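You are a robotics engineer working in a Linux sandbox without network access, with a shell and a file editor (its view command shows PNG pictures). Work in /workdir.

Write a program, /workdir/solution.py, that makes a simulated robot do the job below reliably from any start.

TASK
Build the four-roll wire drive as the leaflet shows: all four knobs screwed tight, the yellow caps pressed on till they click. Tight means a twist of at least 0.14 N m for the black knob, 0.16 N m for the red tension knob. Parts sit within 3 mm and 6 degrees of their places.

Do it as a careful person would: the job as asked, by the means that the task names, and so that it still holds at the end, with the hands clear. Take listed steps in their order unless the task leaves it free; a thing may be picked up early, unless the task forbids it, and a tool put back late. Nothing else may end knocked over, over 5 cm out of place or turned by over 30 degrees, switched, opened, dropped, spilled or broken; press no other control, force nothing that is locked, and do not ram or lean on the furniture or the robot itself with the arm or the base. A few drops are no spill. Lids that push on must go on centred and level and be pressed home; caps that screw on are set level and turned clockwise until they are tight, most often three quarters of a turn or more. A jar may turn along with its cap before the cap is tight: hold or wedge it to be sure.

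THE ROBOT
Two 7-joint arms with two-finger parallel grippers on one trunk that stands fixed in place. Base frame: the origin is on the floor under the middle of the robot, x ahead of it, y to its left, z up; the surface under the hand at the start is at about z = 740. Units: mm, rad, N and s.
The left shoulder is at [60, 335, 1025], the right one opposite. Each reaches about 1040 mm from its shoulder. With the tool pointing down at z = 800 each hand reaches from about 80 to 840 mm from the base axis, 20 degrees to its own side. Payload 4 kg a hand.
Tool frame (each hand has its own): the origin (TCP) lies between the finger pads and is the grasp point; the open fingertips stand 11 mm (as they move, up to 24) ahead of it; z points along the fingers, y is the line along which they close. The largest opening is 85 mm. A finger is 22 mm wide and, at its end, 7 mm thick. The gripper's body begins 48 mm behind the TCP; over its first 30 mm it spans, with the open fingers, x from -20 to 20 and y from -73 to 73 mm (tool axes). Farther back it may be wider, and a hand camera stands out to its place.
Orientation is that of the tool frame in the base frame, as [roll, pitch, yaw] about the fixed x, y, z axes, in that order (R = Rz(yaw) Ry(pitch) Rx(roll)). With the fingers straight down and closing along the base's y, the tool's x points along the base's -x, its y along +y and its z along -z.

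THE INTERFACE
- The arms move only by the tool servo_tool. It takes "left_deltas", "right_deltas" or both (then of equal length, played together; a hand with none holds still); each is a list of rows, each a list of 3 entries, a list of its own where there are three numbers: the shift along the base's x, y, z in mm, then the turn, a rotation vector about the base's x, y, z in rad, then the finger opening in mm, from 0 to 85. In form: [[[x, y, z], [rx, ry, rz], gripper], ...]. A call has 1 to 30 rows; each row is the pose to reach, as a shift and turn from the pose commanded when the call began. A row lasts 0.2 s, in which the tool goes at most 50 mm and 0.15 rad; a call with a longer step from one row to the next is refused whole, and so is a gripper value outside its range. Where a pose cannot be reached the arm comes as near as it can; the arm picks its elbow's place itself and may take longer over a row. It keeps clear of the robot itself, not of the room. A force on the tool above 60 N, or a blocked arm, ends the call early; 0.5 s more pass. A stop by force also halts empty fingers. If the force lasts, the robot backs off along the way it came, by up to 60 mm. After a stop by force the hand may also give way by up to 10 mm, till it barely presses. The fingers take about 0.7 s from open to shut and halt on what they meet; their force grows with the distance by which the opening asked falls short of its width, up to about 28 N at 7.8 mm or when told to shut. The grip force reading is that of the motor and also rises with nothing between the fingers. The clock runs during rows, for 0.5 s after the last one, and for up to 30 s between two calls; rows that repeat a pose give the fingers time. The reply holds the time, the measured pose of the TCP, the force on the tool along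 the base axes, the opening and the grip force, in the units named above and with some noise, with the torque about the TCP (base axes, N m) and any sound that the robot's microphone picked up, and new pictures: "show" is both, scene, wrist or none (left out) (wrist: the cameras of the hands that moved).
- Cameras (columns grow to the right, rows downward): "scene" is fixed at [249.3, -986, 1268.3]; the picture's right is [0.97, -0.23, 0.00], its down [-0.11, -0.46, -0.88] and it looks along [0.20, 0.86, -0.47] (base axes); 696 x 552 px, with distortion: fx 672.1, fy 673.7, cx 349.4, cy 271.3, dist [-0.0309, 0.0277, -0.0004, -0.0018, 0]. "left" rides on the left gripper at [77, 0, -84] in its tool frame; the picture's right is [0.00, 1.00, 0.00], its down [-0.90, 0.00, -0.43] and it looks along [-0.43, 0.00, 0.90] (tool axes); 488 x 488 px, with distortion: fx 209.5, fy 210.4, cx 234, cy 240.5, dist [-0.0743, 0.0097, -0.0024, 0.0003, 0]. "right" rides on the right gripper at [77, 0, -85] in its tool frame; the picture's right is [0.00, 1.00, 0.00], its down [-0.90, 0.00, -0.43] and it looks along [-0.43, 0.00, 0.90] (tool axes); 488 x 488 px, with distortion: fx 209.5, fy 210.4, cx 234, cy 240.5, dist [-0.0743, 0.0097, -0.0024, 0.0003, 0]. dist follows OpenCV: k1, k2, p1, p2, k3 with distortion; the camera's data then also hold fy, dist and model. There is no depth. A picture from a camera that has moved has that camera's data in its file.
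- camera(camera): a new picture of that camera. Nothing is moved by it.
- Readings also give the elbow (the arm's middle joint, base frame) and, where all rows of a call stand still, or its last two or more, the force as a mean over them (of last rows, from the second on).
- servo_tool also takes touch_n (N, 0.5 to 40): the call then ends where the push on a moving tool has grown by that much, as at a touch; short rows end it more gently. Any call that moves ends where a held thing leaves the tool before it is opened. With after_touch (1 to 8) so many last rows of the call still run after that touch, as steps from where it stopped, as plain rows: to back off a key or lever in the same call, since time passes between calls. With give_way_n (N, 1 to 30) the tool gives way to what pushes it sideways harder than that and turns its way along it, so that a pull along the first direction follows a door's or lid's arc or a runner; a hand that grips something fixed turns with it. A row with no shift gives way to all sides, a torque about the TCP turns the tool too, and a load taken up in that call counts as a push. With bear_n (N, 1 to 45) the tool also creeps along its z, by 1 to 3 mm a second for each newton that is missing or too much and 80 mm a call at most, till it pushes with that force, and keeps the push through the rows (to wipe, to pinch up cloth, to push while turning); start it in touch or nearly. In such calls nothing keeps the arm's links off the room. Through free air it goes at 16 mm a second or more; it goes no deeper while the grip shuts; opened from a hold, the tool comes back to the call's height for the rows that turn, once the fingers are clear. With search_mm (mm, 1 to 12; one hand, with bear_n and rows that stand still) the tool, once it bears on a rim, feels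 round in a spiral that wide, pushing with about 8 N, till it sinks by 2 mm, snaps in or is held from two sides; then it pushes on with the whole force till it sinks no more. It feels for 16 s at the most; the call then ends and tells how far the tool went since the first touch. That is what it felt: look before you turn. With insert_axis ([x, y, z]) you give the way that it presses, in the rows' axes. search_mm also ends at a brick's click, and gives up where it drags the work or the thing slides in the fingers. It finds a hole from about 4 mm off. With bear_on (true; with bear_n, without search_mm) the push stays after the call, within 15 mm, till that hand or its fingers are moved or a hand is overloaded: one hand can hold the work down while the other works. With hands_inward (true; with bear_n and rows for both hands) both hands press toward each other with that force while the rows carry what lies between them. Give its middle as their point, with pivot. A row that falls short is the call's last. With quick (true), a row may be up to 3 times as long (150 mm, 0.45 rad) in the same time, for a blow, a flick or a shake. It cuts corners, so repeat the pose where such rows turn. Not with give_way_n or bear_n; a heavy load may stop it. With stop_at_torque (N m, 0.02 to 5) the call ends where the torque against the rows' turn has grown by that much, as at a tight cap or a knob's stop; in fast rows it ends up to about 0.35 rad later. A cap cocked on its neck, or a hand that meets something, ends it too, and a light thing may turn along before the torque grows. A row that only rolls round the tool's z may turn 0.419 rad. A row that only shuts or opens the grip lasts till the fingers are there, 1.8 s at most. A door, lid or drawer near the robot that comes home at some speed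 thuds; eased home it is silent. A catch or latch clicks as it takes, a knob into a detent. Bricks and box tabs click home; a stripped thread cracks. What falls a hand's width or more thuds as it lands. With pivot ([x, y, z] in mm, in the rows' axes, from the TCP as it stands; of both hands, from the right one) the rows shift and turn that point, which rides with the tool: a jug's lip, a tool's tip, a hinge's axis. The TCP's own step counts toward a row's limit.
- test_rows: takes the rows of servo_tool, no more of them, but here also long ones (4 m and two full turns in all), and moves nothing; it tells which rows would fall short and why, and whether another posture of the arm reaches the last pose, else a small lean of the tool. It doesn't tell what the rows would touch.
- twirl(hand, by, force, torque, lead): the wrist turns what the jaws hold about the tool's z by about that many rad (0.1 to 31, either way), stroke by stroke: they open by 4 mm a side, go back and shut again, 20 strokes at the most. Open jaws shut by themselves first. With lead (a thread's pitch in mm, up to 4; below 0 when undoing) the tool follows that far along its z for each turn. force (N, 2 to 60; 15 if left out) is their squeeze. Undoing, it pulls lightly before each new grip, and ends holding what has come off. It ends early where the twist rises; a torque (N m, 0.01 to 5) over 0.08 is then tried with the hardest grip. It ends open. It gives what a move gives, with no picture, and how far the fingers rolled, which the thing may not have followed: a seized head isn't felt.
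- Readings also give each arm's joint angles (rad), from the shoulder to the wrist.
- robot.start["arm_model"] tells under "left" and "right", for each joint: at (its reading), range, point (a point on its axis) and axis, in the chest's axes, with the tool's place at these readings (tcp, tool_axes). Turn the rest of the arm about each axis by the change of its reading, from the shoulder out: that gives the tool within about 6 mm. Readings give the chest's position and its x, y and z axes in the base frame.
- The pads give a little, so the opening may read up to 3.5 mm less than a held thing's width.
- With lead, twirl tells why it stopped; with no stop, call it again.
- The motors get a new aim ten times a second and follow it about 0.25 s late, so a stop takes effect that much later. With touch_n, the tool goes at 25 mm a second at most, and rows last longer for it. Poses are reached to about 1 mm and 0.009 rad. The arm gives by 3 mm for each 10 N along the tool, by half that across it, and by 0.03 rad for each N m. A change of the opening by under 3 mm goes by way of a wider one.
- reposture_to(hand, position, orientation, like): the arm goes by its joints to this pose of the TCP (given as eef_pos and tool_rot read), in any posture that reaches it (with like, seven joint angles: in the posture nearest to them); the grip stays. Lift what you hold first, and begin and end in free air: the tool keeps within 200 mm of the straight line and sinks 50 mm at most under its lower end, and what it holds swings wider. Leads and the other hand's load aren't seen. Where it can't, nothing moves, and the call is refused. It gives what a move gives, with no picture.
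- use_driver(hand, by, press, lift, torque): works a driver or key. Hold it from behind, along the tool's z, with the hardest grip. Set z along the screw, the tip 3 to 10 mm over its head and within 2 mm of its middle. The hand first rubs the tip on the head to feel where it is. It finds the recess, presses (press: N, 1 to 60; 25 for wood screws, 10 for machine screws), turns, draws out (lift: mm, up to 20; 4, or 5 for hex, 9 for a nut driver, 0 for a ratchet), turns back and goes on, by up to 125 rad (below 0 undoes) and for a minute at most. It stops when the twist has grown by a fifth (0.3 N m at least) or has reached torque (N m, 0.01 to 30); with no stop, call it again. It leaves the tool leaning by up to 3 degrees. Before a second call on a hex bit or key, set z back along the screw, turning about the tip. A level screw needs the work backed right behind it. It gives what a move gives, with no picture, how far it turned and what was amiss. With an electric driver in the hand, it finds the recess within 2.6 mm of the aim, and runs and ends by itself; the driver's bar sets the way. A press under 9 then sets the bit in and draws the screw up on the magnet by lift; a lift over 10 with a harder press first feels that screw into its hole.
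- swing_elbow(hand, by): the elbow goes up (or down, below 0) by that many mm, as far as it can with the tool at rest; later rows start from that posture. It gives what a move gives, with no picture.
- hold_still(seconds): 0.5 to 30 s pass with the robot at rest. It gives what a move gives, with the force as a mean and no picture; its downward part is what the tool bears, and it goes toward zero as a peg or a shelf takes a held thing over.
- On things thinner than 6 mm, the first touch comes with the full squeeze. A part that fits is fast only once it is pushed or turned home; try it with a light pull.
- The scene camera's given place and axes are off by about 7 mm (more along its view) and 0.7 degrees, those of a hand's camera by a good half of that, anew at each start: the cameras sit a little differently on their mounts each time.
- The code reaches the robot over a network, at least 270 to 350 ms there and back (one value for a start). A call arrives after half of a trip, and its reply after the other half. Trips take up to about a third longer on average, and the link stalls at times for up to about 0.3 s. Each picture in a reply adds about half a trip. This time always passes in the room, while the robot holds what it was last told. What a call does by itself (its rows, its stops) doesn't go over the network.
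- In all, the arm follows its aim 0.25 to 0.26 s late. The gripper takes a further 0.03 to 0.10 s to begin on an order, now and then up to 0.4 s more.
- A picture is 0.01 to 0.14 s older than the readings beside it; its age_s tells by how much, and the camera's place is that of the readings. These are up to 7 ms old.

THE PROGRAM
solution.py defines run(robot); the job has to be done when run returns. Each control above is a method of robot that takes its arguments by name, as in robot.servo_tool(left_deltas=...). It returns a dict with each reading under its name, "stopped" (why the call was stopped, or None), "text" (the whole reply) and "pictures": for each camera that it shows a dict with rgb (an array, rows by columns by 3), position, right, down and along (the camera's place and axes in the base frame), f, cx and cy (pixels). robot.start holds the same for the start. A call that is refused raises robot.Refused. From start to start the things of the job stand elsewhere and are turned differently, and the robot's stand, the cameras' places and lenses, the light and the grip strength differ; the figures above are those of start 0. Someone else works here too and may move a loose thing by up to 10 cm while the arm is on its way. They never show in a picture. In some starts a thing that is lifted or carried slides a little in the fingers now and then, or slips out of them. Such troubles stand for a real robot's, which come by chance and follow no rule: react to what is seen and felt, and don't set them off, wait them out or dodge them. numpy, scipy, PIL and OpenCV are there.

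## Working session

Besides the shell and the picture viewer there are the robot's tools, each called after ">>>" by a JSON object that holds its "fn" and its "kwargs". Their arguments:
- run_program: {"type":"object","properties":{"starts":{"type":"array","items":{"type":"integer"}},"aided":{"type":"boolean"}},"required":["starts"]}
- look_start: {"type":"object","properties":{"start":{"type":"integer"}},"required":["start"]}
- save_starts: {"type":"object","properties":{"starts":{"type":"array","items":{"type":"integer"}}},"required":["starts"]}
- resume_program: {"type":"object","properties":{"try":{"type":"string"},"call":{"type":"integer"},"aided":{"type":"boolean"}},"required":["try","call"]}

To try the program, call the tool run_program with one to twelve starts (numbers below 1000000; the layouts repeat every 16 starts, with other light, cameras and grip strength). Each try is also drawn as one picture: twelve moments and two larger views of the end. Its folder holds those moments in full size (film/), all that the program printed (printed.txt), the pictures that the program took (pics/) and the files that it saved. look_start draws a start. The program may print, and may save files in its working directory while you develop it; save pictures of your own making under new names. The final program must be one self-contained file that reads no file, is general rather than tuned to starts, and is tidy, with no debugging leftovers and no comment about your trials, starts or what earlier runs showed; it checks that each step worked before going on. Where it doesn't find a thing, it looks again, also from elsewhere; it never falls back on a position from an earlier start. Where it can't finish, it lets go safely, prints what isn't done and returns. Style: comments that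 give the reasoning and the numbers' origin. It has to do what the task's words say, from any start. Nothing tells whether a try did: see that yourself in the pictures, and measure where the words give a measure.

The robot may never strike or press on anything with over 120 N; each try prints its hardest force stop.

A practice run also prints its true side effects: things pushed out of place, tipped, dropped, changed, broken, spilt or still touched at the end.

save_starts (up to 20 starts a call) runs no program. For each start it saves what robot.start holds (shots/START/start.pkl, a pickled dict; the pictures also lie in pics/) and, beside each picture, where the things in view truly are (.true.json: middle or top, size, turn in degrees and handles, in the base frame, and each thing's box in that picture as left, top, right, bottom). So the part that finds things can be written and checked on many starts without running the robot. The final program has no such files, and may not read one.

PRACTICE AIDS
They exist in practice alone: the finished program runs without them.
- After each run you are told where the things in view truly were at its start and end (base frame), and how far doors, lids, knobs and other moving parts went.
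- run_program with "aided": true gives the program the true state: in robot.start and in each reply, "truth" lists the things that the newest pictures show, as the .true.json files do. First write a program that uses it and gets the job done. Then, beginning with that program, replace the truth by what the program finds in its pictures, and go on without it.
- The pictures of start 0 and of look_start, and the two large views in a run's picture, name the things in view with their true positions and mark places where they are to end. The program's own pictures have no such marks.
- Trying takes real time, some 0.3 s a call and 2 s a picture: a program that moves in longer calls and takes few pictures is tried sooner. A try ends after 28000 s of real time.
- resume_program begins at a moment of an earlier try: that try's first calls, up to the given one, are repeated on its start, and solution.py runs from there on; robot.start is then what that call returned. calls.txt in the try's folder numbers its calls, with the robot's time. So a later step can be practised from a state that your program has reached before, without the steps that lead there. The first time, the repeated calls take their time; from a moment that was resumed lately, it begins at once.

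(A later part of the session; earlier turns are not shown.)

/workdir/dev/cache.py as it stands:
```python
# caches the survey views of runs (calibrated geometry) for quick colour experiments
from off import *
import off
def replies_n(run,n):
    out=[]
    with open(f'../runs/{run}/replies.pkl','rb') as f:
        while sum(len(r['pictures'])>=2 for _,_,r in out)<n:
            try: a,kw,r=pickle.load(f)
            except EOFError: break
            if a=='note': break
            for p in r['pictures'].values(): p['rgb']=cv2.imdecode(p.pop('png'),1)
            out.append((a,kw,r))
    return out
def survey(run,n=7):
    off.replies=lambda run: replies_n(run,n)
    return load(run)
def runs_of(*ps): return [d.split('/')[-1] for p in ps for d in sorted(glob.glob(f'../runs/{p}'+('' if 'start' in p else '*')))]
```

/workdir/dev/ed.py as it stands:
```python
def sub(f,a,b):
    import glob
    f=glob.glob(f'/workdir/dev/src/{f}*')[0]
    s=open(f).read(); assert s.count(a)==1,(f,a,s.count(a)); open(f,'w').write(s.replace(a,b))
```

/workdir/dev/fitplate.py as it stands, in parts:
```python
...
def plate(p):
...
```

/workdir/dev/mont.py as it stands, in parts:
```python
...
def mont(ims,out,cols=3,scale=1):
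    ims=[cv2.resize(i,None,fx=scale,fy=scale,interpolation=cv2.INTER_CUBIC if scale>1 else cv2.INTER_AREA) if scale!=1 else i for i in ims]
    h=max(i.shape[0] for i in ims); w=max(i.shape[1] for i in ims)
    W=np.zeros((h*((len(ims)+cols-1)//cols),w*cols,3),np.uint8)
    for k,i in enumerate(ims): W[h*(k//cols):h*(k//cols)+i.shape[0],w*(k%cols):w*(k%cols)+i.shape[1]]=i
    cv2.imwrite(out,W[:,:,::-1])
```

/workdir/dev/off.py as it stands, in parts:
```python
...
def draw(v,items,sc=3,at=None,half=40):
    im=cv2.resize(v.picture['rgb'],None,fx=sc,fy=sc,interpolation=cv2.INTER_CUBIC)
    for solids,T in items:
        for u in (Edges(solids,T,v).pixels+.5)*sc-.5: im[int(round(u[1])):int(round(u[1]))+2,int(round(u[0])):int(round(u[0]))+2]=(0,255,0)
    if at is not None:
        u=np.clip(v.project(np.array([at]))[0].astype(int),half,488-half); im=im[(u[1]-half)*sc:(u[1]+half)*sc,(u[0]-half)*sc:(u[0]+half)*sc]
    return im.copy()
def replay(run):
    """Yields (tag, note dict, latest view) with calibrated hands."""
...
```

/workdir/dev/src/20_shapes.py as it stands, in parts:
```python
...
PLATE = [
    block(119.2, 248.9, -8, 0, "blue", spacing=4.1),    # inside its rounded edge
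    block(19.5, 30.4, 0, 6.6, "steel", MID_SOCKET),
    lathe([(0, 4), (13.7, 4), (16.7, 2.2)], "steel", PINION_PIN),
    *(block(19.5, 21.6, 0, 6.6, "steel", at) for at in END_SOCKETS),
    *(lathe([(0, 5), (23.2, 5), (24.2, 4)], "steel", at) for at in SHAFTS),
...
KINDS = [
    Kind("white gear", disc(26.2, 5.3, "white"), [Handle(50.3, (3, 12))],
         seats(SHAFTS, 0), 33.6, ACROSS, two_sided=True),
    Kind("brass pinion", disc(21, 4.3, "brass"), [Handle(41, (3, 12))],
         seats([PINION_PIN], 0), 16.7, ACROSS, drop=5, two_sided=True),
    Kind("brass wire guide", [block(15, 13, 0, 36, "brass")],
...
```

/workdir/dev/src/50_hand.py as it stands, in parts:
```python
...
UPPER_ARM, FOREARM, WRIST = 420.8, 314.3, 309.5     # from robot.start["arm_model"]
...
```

```bash
cd /workdir/dev; python3 - <<'E'
from ed import sub
sub('50','''        except self.robot.Refused:      # the next best is to raise the elbow
            reply = self.robot.swing_elbow(hand=self.name, by=UPPER_ARM)
''','''        except self.robot.Refused:      # nothing has moved, and the arm can work on as it is
            return
''')
E
cat src/65_finder.py src/20_shapes.py; grep -n "STRAY\|DROP" ../runs/016_start2021/log.txt | cut -c1-150; grep "^final" ../runs/016*/log.txt | sed 's/np.float..//g; s/[()]//g'
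```

```text
# -------------------------------------------------------- finding the parts

ROAM = 14       # how far a part may be from the middle of its patch
RESTS = [turn(axis * QUARTER) for axis in (0 * EX, EX, EY, 2 * EX)]     # ways to lie
DICE = np.random.default_rng(0)
DEV = type('Dev', (), dict(best=None))  # DEV


def grounded(kind, pose, level):
    """The pose, raised or lowered till the part touches a level."""
    return moved(pose, EZ * (level - apply(pose, kind.points)[:, 2].min()))


def leans(pose):
    return np.abs(pose[2, :3]).max() < 1 - 1e-6


def guesses(kind, patch, whole):
    """The different level poses of a part at a patch, which may or may not be the whole of it."""
    middle, size, yaw = bounding_box(patch)
    tried = []
    for rest, eighth in itertools.product(RESTS, range(8)):
        rot = turn(EZ * eighth * np.pi / 4) @ rest
        extent = np.ptp(kind.points @ rot.T, axis=0)
        sides = np.ptp(kind.points @ rest.T, axis=0)[:2]
        smear = 0.2 * extent[2]     # a tall part's top adds to its patch, and so do shadows
        misfit = np.any(np.abs(extent[:2] + smear - size) > 11 + smear + 0.2 * extent[:2])
        if whole and (misfit or eighth % 2 and sides.max() > 1.3 * sides.min()):
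            continue
        pose = pose_of(-rot @ kind.middle, rot)
        form = kind.form(pose)
        if not any(np.allclose(form, other, atol=0.9) for other in tried):
            tried.append(form)
            yield pose_of((*middle, 0), turn(EZ * yaw)) @ pose


class Finder:
    """Finds and measures the parts."""

    def __init__(self, bench):
        self.bench = bench

    def supported(self, kind, pose):
        """Whether a part can lie so, if the board's edges are known to 3 mm."""
        local = apply(self.bench.to_plate @ pose, kind.points)
        beyond, height = self.bench.beyond(local).max(1), local[:, 2] + BOARD_DROP
        if np.any((beyond < -3) & (height < -2)):
            return False
        if leans(pose):
            return np.any((beyond < 3) & (height < 2))
        return height.min() < -2 or beyond.mean() < 3

    def rests(self, kind, pose):
        """The ways to lie near a level pose: on the board, on the bench, or across the edge."""
        bench, middle = self.bench, apply(pose, kind.middle)
        near = apply(bench.to_plate @ pose, kind.points)[::8, None, :2] + ROAM * circle(4)
        levels = bench.plate[2, 3] + np.unique(np.minimum(bench.ground[cells(near)], -BOARD_DROP))
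        found = [grounded(kind, pose, level) for level in levels]
        if len(levels) > 1:
            hinge = (EY, -EX, -EY, EX)[bench.beyond(apply(bench.to_plate, middle)).argmax()]
            length = np.ptp(apply(pose, kind.points) @ np.cross(hinge, EZ))
            for share in (0.5, 0.9):    # of its length that reaches beyond the edge
                rot = turn(hinge * np.arctan2(BENCH_DROP - BOARD_DROP, share * length))
                found.append(grounded(kind, turned_about(pose, middle, rot), levels[0]))
        return found

    def settle(self, kind, pose, views, reaches, may_lean=False):
        """The Match of a part that rests near a pose, on the same level."""
        level, screens = apply(pose, kind.points)[:, 2].min(), self.bench.screens
        if may_lean:
            pose = fit(kind.solids, pose, views, (8, 8, 2, 0.2, 0.2, 0.4), reaches, screens=screens)
            pose, reaches = grounded(kind, pose, level), reaches[-1:]
        pose = fit(kind.solids, pose, views, (8, 8, 0, 0, 0, 0.4), reaches, screens=screens)
        match = judge(kind, pose, views, screens, self.bench.backdrop)
        # The freedom to lean always makes for a slightly better fit, so it has to earn its place.
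        doubt = 0.06 * leans(pose) + 0.15 * (not self.supported(kind, pose))
        return replace(match, merit=match.merit * (1 - doubt))

    def identify(self, patch, views, kinds, whole=True):
        """The part that explains a patch best, as a whole or in some of it, or None."""
        steps = np.arange(-ROAM, ROAM + 1, 2) if whole else np.arange(-36, 37, 3)
        shifts, screens = lattice(steps, steps, (0,)), self.bench.screens
        rivals = [self.settle(kind, slide(kind.solids, rest, views, shifts, screens), views, (3,))
                  for kind in kinds for pose in guesses(kind, patch, whole)
                  for rest in self.rests(kind, self.bench.plate @ pose)]
        rivals = [self.settle(rival.kind, rival.pose, views, (4, 3, 2), leans(rival.pose))
                  for rival in sorted(rivals)[-6:]]
        rivals += [self.settle(rival.kind, rival.pose, views, (4, 3, 2, 2), may_lean=True)
                   for rival in sorted(rivals)[-2:]]
        # Only its axle tells one end of a pressure arm from the other.
        rivals += [self.settle(rival.kind, rival.pose @ pose_of(rot=turn(EZ * np.pi)), views, (2,))
                   for rival in sorted(rivals)[-2:] if rival.kind.period > np.pi]
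        best = max(rivals, default=None)
        DEV.rivals, DEV.best = sorted(rivals)[::-1], best  # DEV
        return Part(best.kind, best.pose, views, best.merit) if best and best.good else None

    def patches(self, covered):
        """The pieces of a map, each as a mask, that no known part accounts for."""
        known = self.bench.heights(self.bench.loose) > self.bench.fixed
        unknown = covered & ~ndimage.binary_dilation(known, iterations=2)
        labels, count = ndimage.label(ndimage.binary_opening(unknown))
        masks = sorted((labels == label for label in range(1, count + 1)), key=np.sum)[::-1]
        return [mask for mask in masks if mask.sum() * CELL ** 2 > 50]      # a quarter of a cap

    def take_stock(self, views, stray=None):
        """Finds the loose parts beside the plate anew, from the patches that their feet cover.

        At first each patch is taken for one whole part. But parts may touch, and
        glare may hide some of one, so what is still missing is sought in the rest.
        """
        bench = self.bench
        bench.loose = [stray] if stray else []
        looks, seen = bench.from_above(views)
        covered = ndimage.binary_fill_holes((looks["bench"] < 0.35) & seen & bench.open)
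        for whole in (True, False, True):
            wanted = bench.missing()
            for mask in self.patches(covered & bench.open):
                colours = {colour for colour in looks if looks[colour][mask].mean() > 0.25}
                kinds = [kind for kind in wanted
                         if any(solid.colour in colours - {"hole", "pin"} for solid in kind.solids)]
                middle = apply(bench.plate, (*GRID[mask].mean(0), 10 - BOARD_DROP))
                part = self.identify(GRID[mask], bench.best_views(views, middle, 4), kinds, whole)
                if part:
                    bench.admit(part)

    def review(self, part, view):
        """Measures a loose part again in a close view. False if it is no longer there.

        One view tells little about height, so that comes from all views together.
        """
        if self.bench.is_stray(part):
            match = StraySearch(self.bench, part.kind, [view] + part.views).refine(part.pose)
            DEV.best = match  # DEV
            part.pose = match.pose
            return match.good
        patch = apply(self.bench.to_plate @ part.pose, part.kind.points)[:, :2]
        found = self.identify(patch, [view] + part.views[:3], [part.kind])
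        if not found:
            return False
        match = self.settle(part.kind, found.pose, [view], (5, 3, 2))
        DEV.best = match  # DEV
        if not match.good or apart(match.pose, found.pose)[0] > 3:
            return False
        part.pose, part.views = match.pose, found.views
        return True

    def rise(self, part, views):
        """How far a part stands over the seat at its pose; inf if it is not seen there."""
        kind, screens = part.kind, self.bench.works(part)
        spread = (0.1, 0.1, 5, 0, 0, 0 if kind.period else 0.3)
        pose = fit(kind.solids, part.pose, views, spread, (5, 3, 2, 2), screens=screens)
        DEV.best = judge(kind, pose, views, screens)  # DEV
        return (pose - part.pose)[2, 3] if judge(kind, pose, views, screens).good else np.inf


class StraySearch:
    """Seeks a part that has fallen on the plate, where it may lie at any height and angle."""

    def __init__(self, bench, kind, views):
        self.bench, self.kind = bench, kind
        self.views = sorted(views, key=lambda view: norm(view.eye - bench.plate[:3, 3]))[:6]
        self.works, self.heights = bench.works(), bench.heights(bench.fitted)
        known = [*bench.screens, *self.works, (LETTERING, bench.plate)]
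        self.blind = [view.blind_to(known) for view in self.views]
        DEV.blind, DEV.best, DEV.rivals = self.blind, None, []  # DEV

    def cloud(self):
        """The points over the plate where most views show its colour without a reason."""
        space = np.moveaxis(np.mgrid[-70:71:3, -135:136:3, 3:50:3], 0, -1)
        points, colour = apply(self.bench.plate, space), SURFACES.index(self.kind.solids[0].colour)
        votes = np.mean([sample(view.layers[colour] * view.clear, view.project(points))
                         for view in self.blind], 0)
        votes = ndimage.gaussian_filter(votes / 255, 1)
        DEV.votes = votes  # DEV
        return space[joined(votes >= max(votes.max(), 0.15), votes > 0.6 * votes.max())]

    def refine(self, pose):
        """The Match near a pose. It has no merit if the part would float, or be inside others."""
        kind, views, works = self.kind, self.views, self.works
        pose = fit(kind.solids, pose, views, (8, 8, 8, 0.4, 0.4, 0.4), (6, 4, 3, 2), screens=works)
        match = judge(kind, pose, views, works)
        merit = (match.merit + judge(kind, pose, self.blind, works).merit) / 2
        local = apply(self.bench.to_plate @ pose, kind.points)
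        over = local[:, 2] - self.heights[cells(local)]
        rests = over.min() < 5 and np.minimum(over, 0).mean() > -3
        return replace(match, merit=merit if rests else -np.inf)

    def shaken(self, pose):
        """A pose that is off by about as much as a fit can make good."""
        shift, spin = DICE.normal(0, [[4], [0.5]], (2, 3))
        return moved(turned_about(pose, apply(pose, self.kind.middle), turn(spin)), shift)

    def find(self):
        """The part, or None. Fits begin at its colour and on its seats; the best are varied."""
        kind, plate, cloud = self.kind, self.bench.plate, self.cloud()
        if not len(cloud):
            return None
        shifts = lattice(np.r_[-30:31:3], np.r_[-30:31:3], np.r_[-12:13:4])
        starts = [slide(kind.solids, plate @ moved(pose, EZ * cloud[:, 2].mean()),
                        self.views + self.blind, shifts, self.works)
                  for pose in guesses(kind, cloud[:, :2], whole=False)]
        rivals = [self.refine(pose) for pose in starts + [plate @ seat for seat in kind.seats]]
        for count in (8, 6, 4, 2, 1):
            parents = sorted(rivals)[-count:] * (24 // count)
            rivals += [self.refine(self.shaken(parent.pose)) for parent in parents]
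        best = max(rivals)
        DEV.rivals, DEV.best = sorted(rivals)[::-1], best  # DEV
        sure = best.good and best.merit > 0 and best.edges > 0.42   # some edges match by chance
        return Part(kind, best.pose, self.views, best.merit) if sure else None


# ------------------------------------------------------------------ the kit
# Sizes were measured by fitting these shapes to close pictures. The plate's
# frame lies in the middle of its top face, x toward the pressure arms.

BENCH_Z = 740       # from the task; only a first guess, the pictures refine it
BENCH_DROP = 60     # the bench lies this far below the plate's top,
BOARD_DROP = 50     # and the wooden board under the plate this far
PLATE_SIZE = (120, 250)

SHAFTS = [(-10.35, 45), (-10.35, -45)]
PINION_PIN = (-24, 0)
END_SOCKETS = [(10.1, 82), (10.1, -82)]
MID_SOCKET = (10.1, 0)
PIVOTS = [(30.5, 13), (30.5, -13)]
AXLES = [(30.5, 45), (30.5, -45)]
STUDS = [(30.5, 104), (30.5, -104)]
BOLTS = list(itertools.product((52.5, -50), (110.4, -110.4)))

PLATE = [
    block(119.2, 248.9, -8, 0, "blue", spacing=4.1),    # inside its rounded edge
    block(19.5, 30.4, 0, 6.6, "steel", MID_SOCKET),
    lathe([(0, 4), (13.7, 4), (16.7, 2.2)], "steel", PINION_PIN),
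    *(block(19.5, 21.6, 0, 6.6, "steel", at) for at in END_SOCKETS),
    *(lathe([(0, 5), (23.2, 5), (24.2, 4)], "steel", at) for at in SHAFTS),
    *(lathe([(24.2, 3), (32.1, 3), (33.6, 1.8)], "steel", at) for at in SHAFTS),
    *(lathe([(0, 4), (15.6, 4), (18.6, 2.2)], "steel", at) for at in PIVOTS),
    *(lathe([(0, 4), (11.1, 4), (12.1, 3.2)], "steel", at) for at in STUDS),
    *(lathe([(12.1, 3), (22, 3), (23.5, 1.8)], "steel", at) for at in STUDS),
    *(lathe([(0, 4), (3, 4)], "steel", at, 12) for at in BOLTS),
]
LETTERING = block(10, 51, -1, 0, "white", (-51, 70))


def hole(radius, z, at=(0, 0)):
    """The mouth of a hole, as a thin patch on a face."""
    return lathe([(z - 0.1, radius), (z + 0.1, radius)], "hole", at, 16)


def disc(radius, bore, colour):
    return [lathe([(0, radius), (12, radius)], colour, n=48), hole(bore, 12)]


def seats(places, z, yaw=0.0):
    return [pose_of((x, y, z), turn(EZ * np.copysign(yaw, y))) for x, y in places]


QUARTER = np.pi / 2
ACROSS, ALONG = (QUARTER, -QUARTER), (0.0, np.pi)   # headings at which the pads close along x, y


@dataclass(eq=False)
class Handle:
    """Where a part may be gripped."""
    width: float        # between the pads
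    band: tuple         # from the fingertips up to its top: the heights that the pads touch
    headings: tuple = ()    # of the hand, in the part's frame; any will do if it is round
    at: tuple = (0, 0)
    floor: float = 0    # what the fingers must stay above


@dataclass(eq=False)
class Kind:
    """A kind of part. Its frame lies in the middle of its foot."""
    name: str
    solids: list
    handles: list
    seats: list         # where parts of this kind end, in the plate's frame
    entry: float        # how far over its seat it first meets its pin or socket
    headings: tuple     # of the hand over the seat, at which the fingers miss the neighbours
    drop: float = 0     # how far it slides home by itself, since a neighbour stops the fingers
    period: float = 0   # the turn about z after which it is as before; 0 if it is round
    two_sided: bool = False     # either end may be up
    clicks: bool = False
    twist: float = 0.0          # N m, from the task

    @cached_property
    def points(self):
        """Points along all its edges."""
        return np.vstack([np.vstack([solid.corners, solid.points])
                          for solid in self.solids if solid.colour != "hole"])

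    @cached_property
    def middle(self):
        return EZ * self.points[:, 2].max() / 2

    def form(self, pose):
        """Its reach in 26 directions, and its axis: alike for poses in which it looks alike."""
        solids = self.solids[:1] if self.two_sided else self.solids
        reaches = [(apply(pose, solid.corners) @ lattice(*[(-1, 0, 1)] * 3).T).max(0)
                   for solid in solids]
        return np.hstack([*reaches, 10 * pose[:3, 2] * (not self.two_sided)])


# In the order of the leaflet's steps 2 to 9.
KINDS = [
    Kind("white gear", disc(26.2, 5.3, "white"), [Handle(50.3, (3, 12))],
         seats(SHAFTS, 0), 33.6, ACROSS, two_sided=True),
    Kind("brass pinion", disc(21, 4.3, "brass"), [Handle(41, (3, 12))],
         seats([PINION_PIN], 0), 16.7, ACROSS, drop=5, two_sided=True),
    Kind("brass wire guide", [block(15, 13, 0, 36, "brass")],
         [Handle(13.3, (18, 36), ALONG), Handle(15.3, (18, 36), ACROSS)],
         seats(END_SOCKETS, 0, QUARTER), 6.6, ACROSS + ALONG, period=np.pi, two_sided=True),
    Kind("white wire guide", [block(24, 13, 0, 36, "white")],
         [Handle(13.3, (21, 36), ALONG), Handle(24.3, (21, 36), ACROSS)],
         seats([MID_SOCKET], 0, QUARTER), 6.6, ACROSS + ALONG, period=np.pi, two_sided=True),
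    Kind("pressure arm",
         [block(112, 19, 0, 12, "steel"), lathe([(12, 4), (31, 4), (34, 2.2)], "pin", (-13.5, 0)),
          hole(4.3, 12, (45.5, 0)), hole(4.3, 12, (-45.5, 0))],
         [Handle(19, (3, 12), ALONG), Handle(8, (15, 31), at=(-13.5, 0), floor=12)],
         seats([(30.5, 58.5), (30.5, -58.5)], 0, QUARTER), 23.5, ACROSS, drop=10, period=2 * np.pi),
    Kind("grooved drive roll", disc(20, 5.3, "steel"), [Handle(40, (3, 12))],
         seats(SHAFTS, 12), 21.6, ACROSS, two_sided=True),
    Kind("black pressure roll", disc(19.8, 4.3, "black"), [Handle(39.3, (3, 12))],
         seats(AXLES, 12), 22, ALONG, drop=5, two_sided=True),
    Kind("yellow axle cap", [lathe([(0, 7.9), (15.6, 7.6)], "yellow")], [Handle(16, (6, 16))],
         seats(AXLES, 24), 10, ACROSS + ALONG, clicks=True),
    Kind("black knob",
         [lathe([(7.2, 12), (10.5, 14.4), (21.5, 14.4), (24, 12.6)], "black", n=6),
          lathe([(0, 7.4), (7.2, 7.4)], "brass"), hole(3.3, 0)], [Handle(26.7, (10, 24))],
         seats(SHAFTS, 24), 9.6, (), twist=0.14),
    Kind("red tension knob",
         [lathe([(28, 10.7), (29, 11.7), (45, 11.7), (46, 10.7)], "red"),
          lathe([(0, 8), (28, 8)], "red")], [Handle(22.8, (30, 46))],
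         seats(STUDS, 12), 11.5, (), twist=0.16),
]


@dataclass(eq=False)
class Part:
    kind: Kind
    pose: np.ndarray
    views: list = field(default_factory=list)   # those that show it where it lies now,
    merit: float = 0                            # and how well

    @property
    def middle(self):
        return apply(self.pose, self.kind.middle)

    def sits_on(self, seat):
        """Whether it is on a seat, if not yet pressed or screwed home."""
        lowered = at_height(self.pose, seat[2, 3])
        return (abs(self.pose[2, 3] - seat[2, 3]) < min(self.kind.entry - 1, 9)
                and np.allclose(self.kind.form(lowered), self.kind.form(seat), rtol=0, atol=5))

    def overlaps(self, other):
        """Whether its middle lies within 3 mm of the other's outline, seen from above."""
        outline = cv2.convexHull(np.float32(apply(other.pose, other.kind.points)[:, :2]))
        return cv2.pointPolygonTest(outline, self.middle[:2].tolist(), True) > -3


22:DROPS [0, 2, 5, 6, 9, 14] {16}
25:DROP [ 34. 110.  47.] [([28.0, 188.0, -44.0], 180), ([-111.0, -211.0, -44.0], 0)]
79:DROP [41. 22. 47.] [([47.0, 24.0, 15.0], 30)]
97:STRAY [482.2  14.2 815.1] 0.52 1203 TRUE pinion d=[-0.2 -0.2 -0.1] tilt 30 yaw 86.0
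148:DROP [ 4. -7. 58.] [([18.0, -3.0, 17.0], 64)]
164:STRAY [452.8 -12.9 817.8] 1.11 615 TRUE guide d=[ 0.2 -0.1 -0.8] tilt 64 yaw 84.0
180:STRAY [452.8 -13.1 817.8] 1.11 631 TRUE guide d=[ 0.2  0.1 -0.8] tilt 64 yaw 84.0
196:STRAY [452.6 -13.  817.7] 1.11 817 TRUE guide d=[ 0.4 -0.  -0.7] tilt 64 yaw 84.0
212:STRAY [452.8 -13.  817.7] 1.12 890 TRUE guide d=[ 0.2  0.  -0.7] tilt 64 yaw 84.0
228:STRAY [452.8 -12.8 817.7] 1.11 789 TRUE guide d=[ 0.2 -0.2 -0.7] tilt 64 yaw 84.0
244:STRAY [452.7 -12.9 817.8] 2.03 614 TRUE guide d=[ 0.3 -0.1 -0.8] tilt 64 yaw 84.0
../runs/016_start2016/log.txt:final [0.4, 0.59, 0.59, 0.3, 0.6, 0.6, 0.4, 0.72, 0.59, 0.2, 0.66, 0.61, 0.8, 0.61, 0.64, 0.3, 0.71, 0.68, 0.8, 0.55, 0.53, -0.0, 0.55, 0.6, 0.6, 0.79, 0.41, 1.0, 0.79, 0.5, 0.1, 0.63, 0.54, -0.4, 0.64, 0.54, 0.2, 0.87, 0.58, 0.2, 0.84, 0.67, 0.2, 0.89, 0.65, 0.5, 0.86, 0.59, 0.1, 0.96, 0.82, 0.1, 0.93, 0.83]
../runs/016_start2023/log.txt:final [-0.1, 0.56, 0.44, 0.7, 0.58, 0.37, 0.0, 0.73, 0.5, -1.5, 0.65, 0.46, -0.6, 0.64, 0.33, -0.1, 0.71, 0.42, -2.1, 0.55, 0.43, -1.2, 0.53, 0.42, -0.6, 0.78, 0.46, 0.8, 0.79, 0.36, inf, 0.6, 0.3, -0.3, 0.61, 0.3, -1.2, 0.84, 0.38, inf, 0.79, 0.25, -0.1, 0.91, 0.43, 0.7, 0.88, 0.41, -1.7, 0.94, 0.67, -0.6, 0.92, 0.34]
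../runs/016_start2029/log.txt:final [0.4, 0.59, 0.56, 0.6, 0.55, 0.59, 0.3, 0.7, 0.68, 0.4, 0.62, 0.47, 1.3, 0.59, 0.59, 0.7, 0.73, 0.58, -0.0, 0.52, 0.64, 0.2, 0.53, 0.66, 1.1, 0.78, 0.44, 0.8, 0.76, 0.51, 0.1, 0.63, 0.62, -0.0, 0.64, 0.55, 0.2, 0.8, 0.74, 0.1, 0.8, 0.73, 0.2, 0.89, 0.61, 0.1, 0.9, 0.55, 0.2, 0.94, 0.8, 0.1, 0.93, 0.78]
```

```bash
cd /workdir/dev; cat t_stray.py mont.py; cat > t_v.py <<'E'
from off import *
ims=[]
for run,idx,at in(('016_start2020',4,(593,84,826)),('016_start2021',2,(453,-13,817))):
    hands,out=replay(run); S=[o for o in out if o[0]=='search']; print([(s[1]['kind'],s[1]['count']) for s in S])
    s=[s for s in S if KINDS[s[1]['kind']].name in('grooved drive roll','white wire guide')][0]
    for v in s[2][-s[1]['count']:][:4]: ims.append(draw(v,[],3,at,55))
cv2.imwrite('/workdir/pics/a.png',np.vstack([np.hstack(ims[:4]),np.hstack(ims[4:])])[...,::-1])
E
python3 t_v.py
```

```text
from off import *
from cache import runs_of
def cases(run):
    hands,out=replay(run)
    tag,n,views=out[0]; B=Bench(n['plate'],views[2:])
    order=[(k,s) for k in KINDS for s in k.seats]; placed={}
    for tag,n,v in out:
        if tag=='placed':
            i=min((i for i,(k,s) in enumerate(order) if k is KINDS[n['kind']]),key=lambda i:apart(B.plate@order[i][1],n['pose'])[0]); placed[i]=Part(order[i][0],n['pose'])
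        if tag=='search':
            kind=KINDS[n['kind']]; i0=[k for k,s in order].index(kind)
            B.fitted=[placed.get(i) or Part(order[i][0],B.plate@order[i][1]) for i in range(n.get('fitted',max(i0,max(placed,default=-1)+1)))]
            vs=v[-n['count']:]
            T={tuple(t['centre']):t for x in vs for t in x.truth or [] if t['name']==kind.name and t['centre'][2]>785 and all(p.kind is not kind or norm(p.middle-t['centre'])>4 for p in B.fitted)}
            B.hands=hands
            yield B,kind,vs,next(iter(T.values()),None)
if __name__=='__main__':
  ims=[]; lim=int(os.environ.get('LIM',2))
  for run in runs_of(*sys.argv[1:]):
    cnt={}
    for B,kind,vs,t in cases(run):
        key=(kind,len(B.fitted)); cnt[key]=cnt.get(key,0)+1
        if cnt[key]>lim or os.environ.get('K','') not in kind.name: continue
        t0=time.time(); p=StraySearch(B,kind,vs).find()
        pk=np.array(np.unravel_index(DEV.votes.argmax(),DEV.votes.shape))*3+(-70,-135,3)
        ok=(p is None)==(t is None) and (p is None or norm(p.middle-t['centre'])<2.5)
        print('  ' if ok else '!!',run[9:],kind.name.split()[0],kind.name.split()[-1],'true',t and (apply(B.to_plate,t['centre']).round(),t['tilt']),'peak',pk,DEV.votes.max().round(2),p and ((p.middle-(t['centre'] if t else B.plate[:3,3])).round(1),round(np.degrees(tilt_of(p.pose)))),[(round(r.merit),'%.2f %.2f'%(r.colour,r.edges)) for r in DEV.rivals[:2]],round(time.time()-t0))
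        if p and cnt[key]==1:
            seat=B.plate@[s for k in KINDS for s in k.seats][len(B.fitted)]; B.loose=[p]
            try: m=Planner(B,p).plan(p,seat,B.hands,[]); print('      plan',round(m.cost),m.direct,'seat',p.sits_on(seat))
            except Setback as e: print('      PLAN',e,'seat',p.sits_on(seat))
        if cnt[key]==1 and (not ok or 'ALL' in os.environ):
            at=np.array(t['centre']) if t else apply(B.plate,pk)
            for v in DEV.blind[:4]:
                ims.append(draw(v,[(kind.solids,r.pose) for r in DEV.rivals[:1]],2,at,45))
            for v in DEV.blind[:4]:
                u=np.clip(v.project(np.array([at]))[0].astype(int),45,443); ims.append(cv2.resize(np.dstack([v.layers[SURFACES.index(kind.solids[0].colour)]*v.clear]*3)[u[1]-45:u[1]+45,u[0]-45:u[0]+45],None,fx=2,fy=2))
  if ims: mont(ims[:72],os.environ.get('OUT','../pics/a.png'),8)
import sys,pickle,numpy as np,cv2
def mont(ims,out,cols=3,scale=1):
    ims=[cv2.resize(i,None,fx=scale,fy=scale,interpolation=cv2.INTER_CUBIC if scale>1 else cv2.INTER_AREA) if scale!=1 else i for i in ims]
    h=max(i.shape[0] for i in ims); w=max(i.shape[1] for i in ims)
    W=np.zeros((h*((len(ims)+cols-1)//cols),w*cols,3),np.uint8)
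    for k,i in enumerate(ims): W[h*(k//cols):h*(k//cols)+i.shape[0],w*(k%cols):w*(k%cols)+i.shape[1]]=i
    cv2.imwrite(out,W[:,:,::-1])
[(0, 12), (0, 12), (2, 12), (4, 12), (5, 12), (5, 12), (5, 20), (5, 12), (5, 20), (5, 12), (5, 20), (5, 12), (5, 20), (5, 12), (5, 20)]
[(0, 12), (1, 12), (3, 12), (3, 12), (3, 12), (3, 12), (3, 12), (3, 12)]
```

View /workdir/pics/a.png

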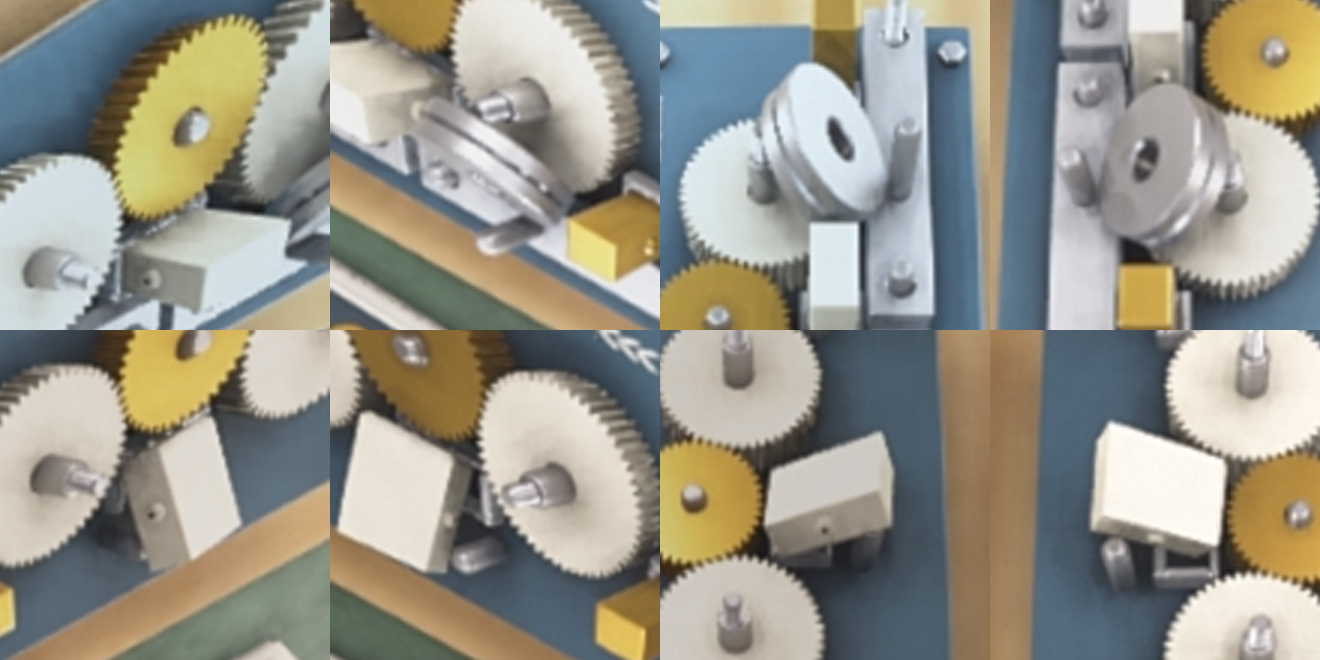

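```bash
cd /workdir/dev; tail -12 ../runs/016_start2023/log.txt | cut -c1-220; grep "^placed" ../runs/016_start2023/log.txt | cut -c1-100; cat > t_v.py <<'E'
from off import *
hands,out=replay('016_start2023'); plate=out[0][1]['plate']; vs=out[-1][2][-4:]
ims=[draw(v,[(k.solids,plate@s) for k in KINDS[6:] for s in k.seats]+[(PLATE[:1],plate)],3,plate[:3,3],110) for v in vs]
print([v.picture.get('age_s') for v in vs])
mont(ims,'../pics/a.png',2)
E
python3 t_v.py
```

```text
  404 1511.9s/3025 L 1  [464.9, -63.5, 864.6] F [-0.1, 2.4, -0.7] Tz 0.31 g 22.7 32.5 j [1.1, 1.3, -0.8, 1.3, 0.0]  
twists [0.16 0.18 0.22 0.23 0.31]
  405 1514.2s/3032 L 6 {'show': 'wrist'} [465.4, -64.7, 905.5] F [-0.6, -0.2, -0.4] Tz 0.0 g 30.4 0.0 j [1.1, 1.3, -0.8, 1.4, 0.0]  
placed rise 0.7 0.93 0.74 
  406 1519.8s/3042 L 20 {'show': 'wrist'} [434.1, 195.5, 877.9] F [0.4, -0.37, 0.12] Tz -0.03 g 84.8 0.2 j [0.7, 2.1, -1.0, 1.1, 2.4]  
  406 1519.8s/3042 R 20 {'show': 'wrist'} [433.9, -117.0, 880.7] F [0.17, 0.28, -0.19] Tz -0.01 g 84.9 0.1 j [0.4, 2.0, -0.9, 0.9, 2.2]  
  407 1524.4s/3050 L 17 {'show': 'wrist'} [405.0, 269.2, 942.6] F [0.11, 0.22, 0.03] Tz -0.02 g 84.8 0.0 j [0.7, 2.3, 0.1, 0.5, 2.3]  
  407 1524.4s/3050 R 17 {'show': 'wrist'} [403.5, -189.9, 942.9] F [0.26, 0.09, -0.52] Tz -0.03 g 84.9 0.1 j [0.5, 2.2, 0.2, 0.6, 1.9]  
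final [(np.float64(-0.1), np.float64(0.56), np.float64(0.44)), (np.float64(0.7), np.float64(0.58), np.float64(0.37)), (np.float64(0.0), np.float64(0.73), np.float64(0.5)), (np.float64(-1.5), np.float64(0.65), np.float64(
  408 1533.8s/3063 L 26  [260.4, 599.5, 999.8] F [-0.22, -0.08, -0.18] Tz -0.03 g 84.8 0.0 j [1.3, 1.9, -0.3, 1.2, 1.3]  
  409 1539.9s/3069 R 26  [259.0, -600.3, 999.3] F [-0.1, 0.03, 0.17] Tz 0.0 g 84.9 0.1 j [1.3, 1.9, -0.3, 1.2, 1.3]  
cpu 224.156248788 real 3069.4822845458984
placed rise 0.2 0.94 0.59 TRUE gear d=[ 0.8 -0.3  0.2] tilt 0 yaw -108.0
placed rise 0.1 0.85 0.66 TRUE pinion d=[ 0.5 -0.3  0.2] tilt 0 yaw -106.0
placed rise -1.9 0.69 0.58 TRUE guide d=[ 0.5 -0.3  0.2] tilt 0 yaw 90.0
placed rise -1.1 0.72 0.64 TRUE guide d=[ 0.3 -0.3  0.2] tilt 0 yaw -90.0
placed rise -1.3 0.93 0.32 TRUE guide d=[ 0.4 -0.3  0.2] tilt 0 yaw 90.0
placed rise 0.6 0.98 0.79 TRUE arm d=[-0.  -0.9  0.2] tilt 0 yaw -90.0
placed rise -0.2 0.98 0.50 TRUE roll d=[ 0.9 -0.3  0.2] tilt 0 yaw -140.0
placed rise 1.0 0.96 0.45 TRUE roll d=[0.8 0.7 0.2] tilt 0 yaw -168.0
placed rise 0.9 0.92 0.65 TRUE roll d=[ 0.1 -0.4  0.2] tilt 0 yaw -166.0
placed rise 1.3 0.94 0.65 TRUE roll d=[-0.  -1.4  0.2] tilt 0 yaw 177.0
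placed rise 1.0 0.93 0.70 TRUE cap d=[ 0.1 -0.4  0.4] tilt 0 yaw -30.0
placed rise 2.0 0.87 0.67 TRUE knob d=[-0.1 -0.3  0.2] tilt 0 yaw -125.0
placed rise 2.5 0.88 0.74 TRUE knob d=[-0.2 -0.3  0.2] tilt 0 yaw 67.0
placed rise 1.4 0.92 0.44 TRUE knob d=[-0.8  1.6  0.2] tilt 0 yaw 18.0
placed rise 0.7 0.93 0.74 
[0.033, 0.045, 0.021, 0.043]
```

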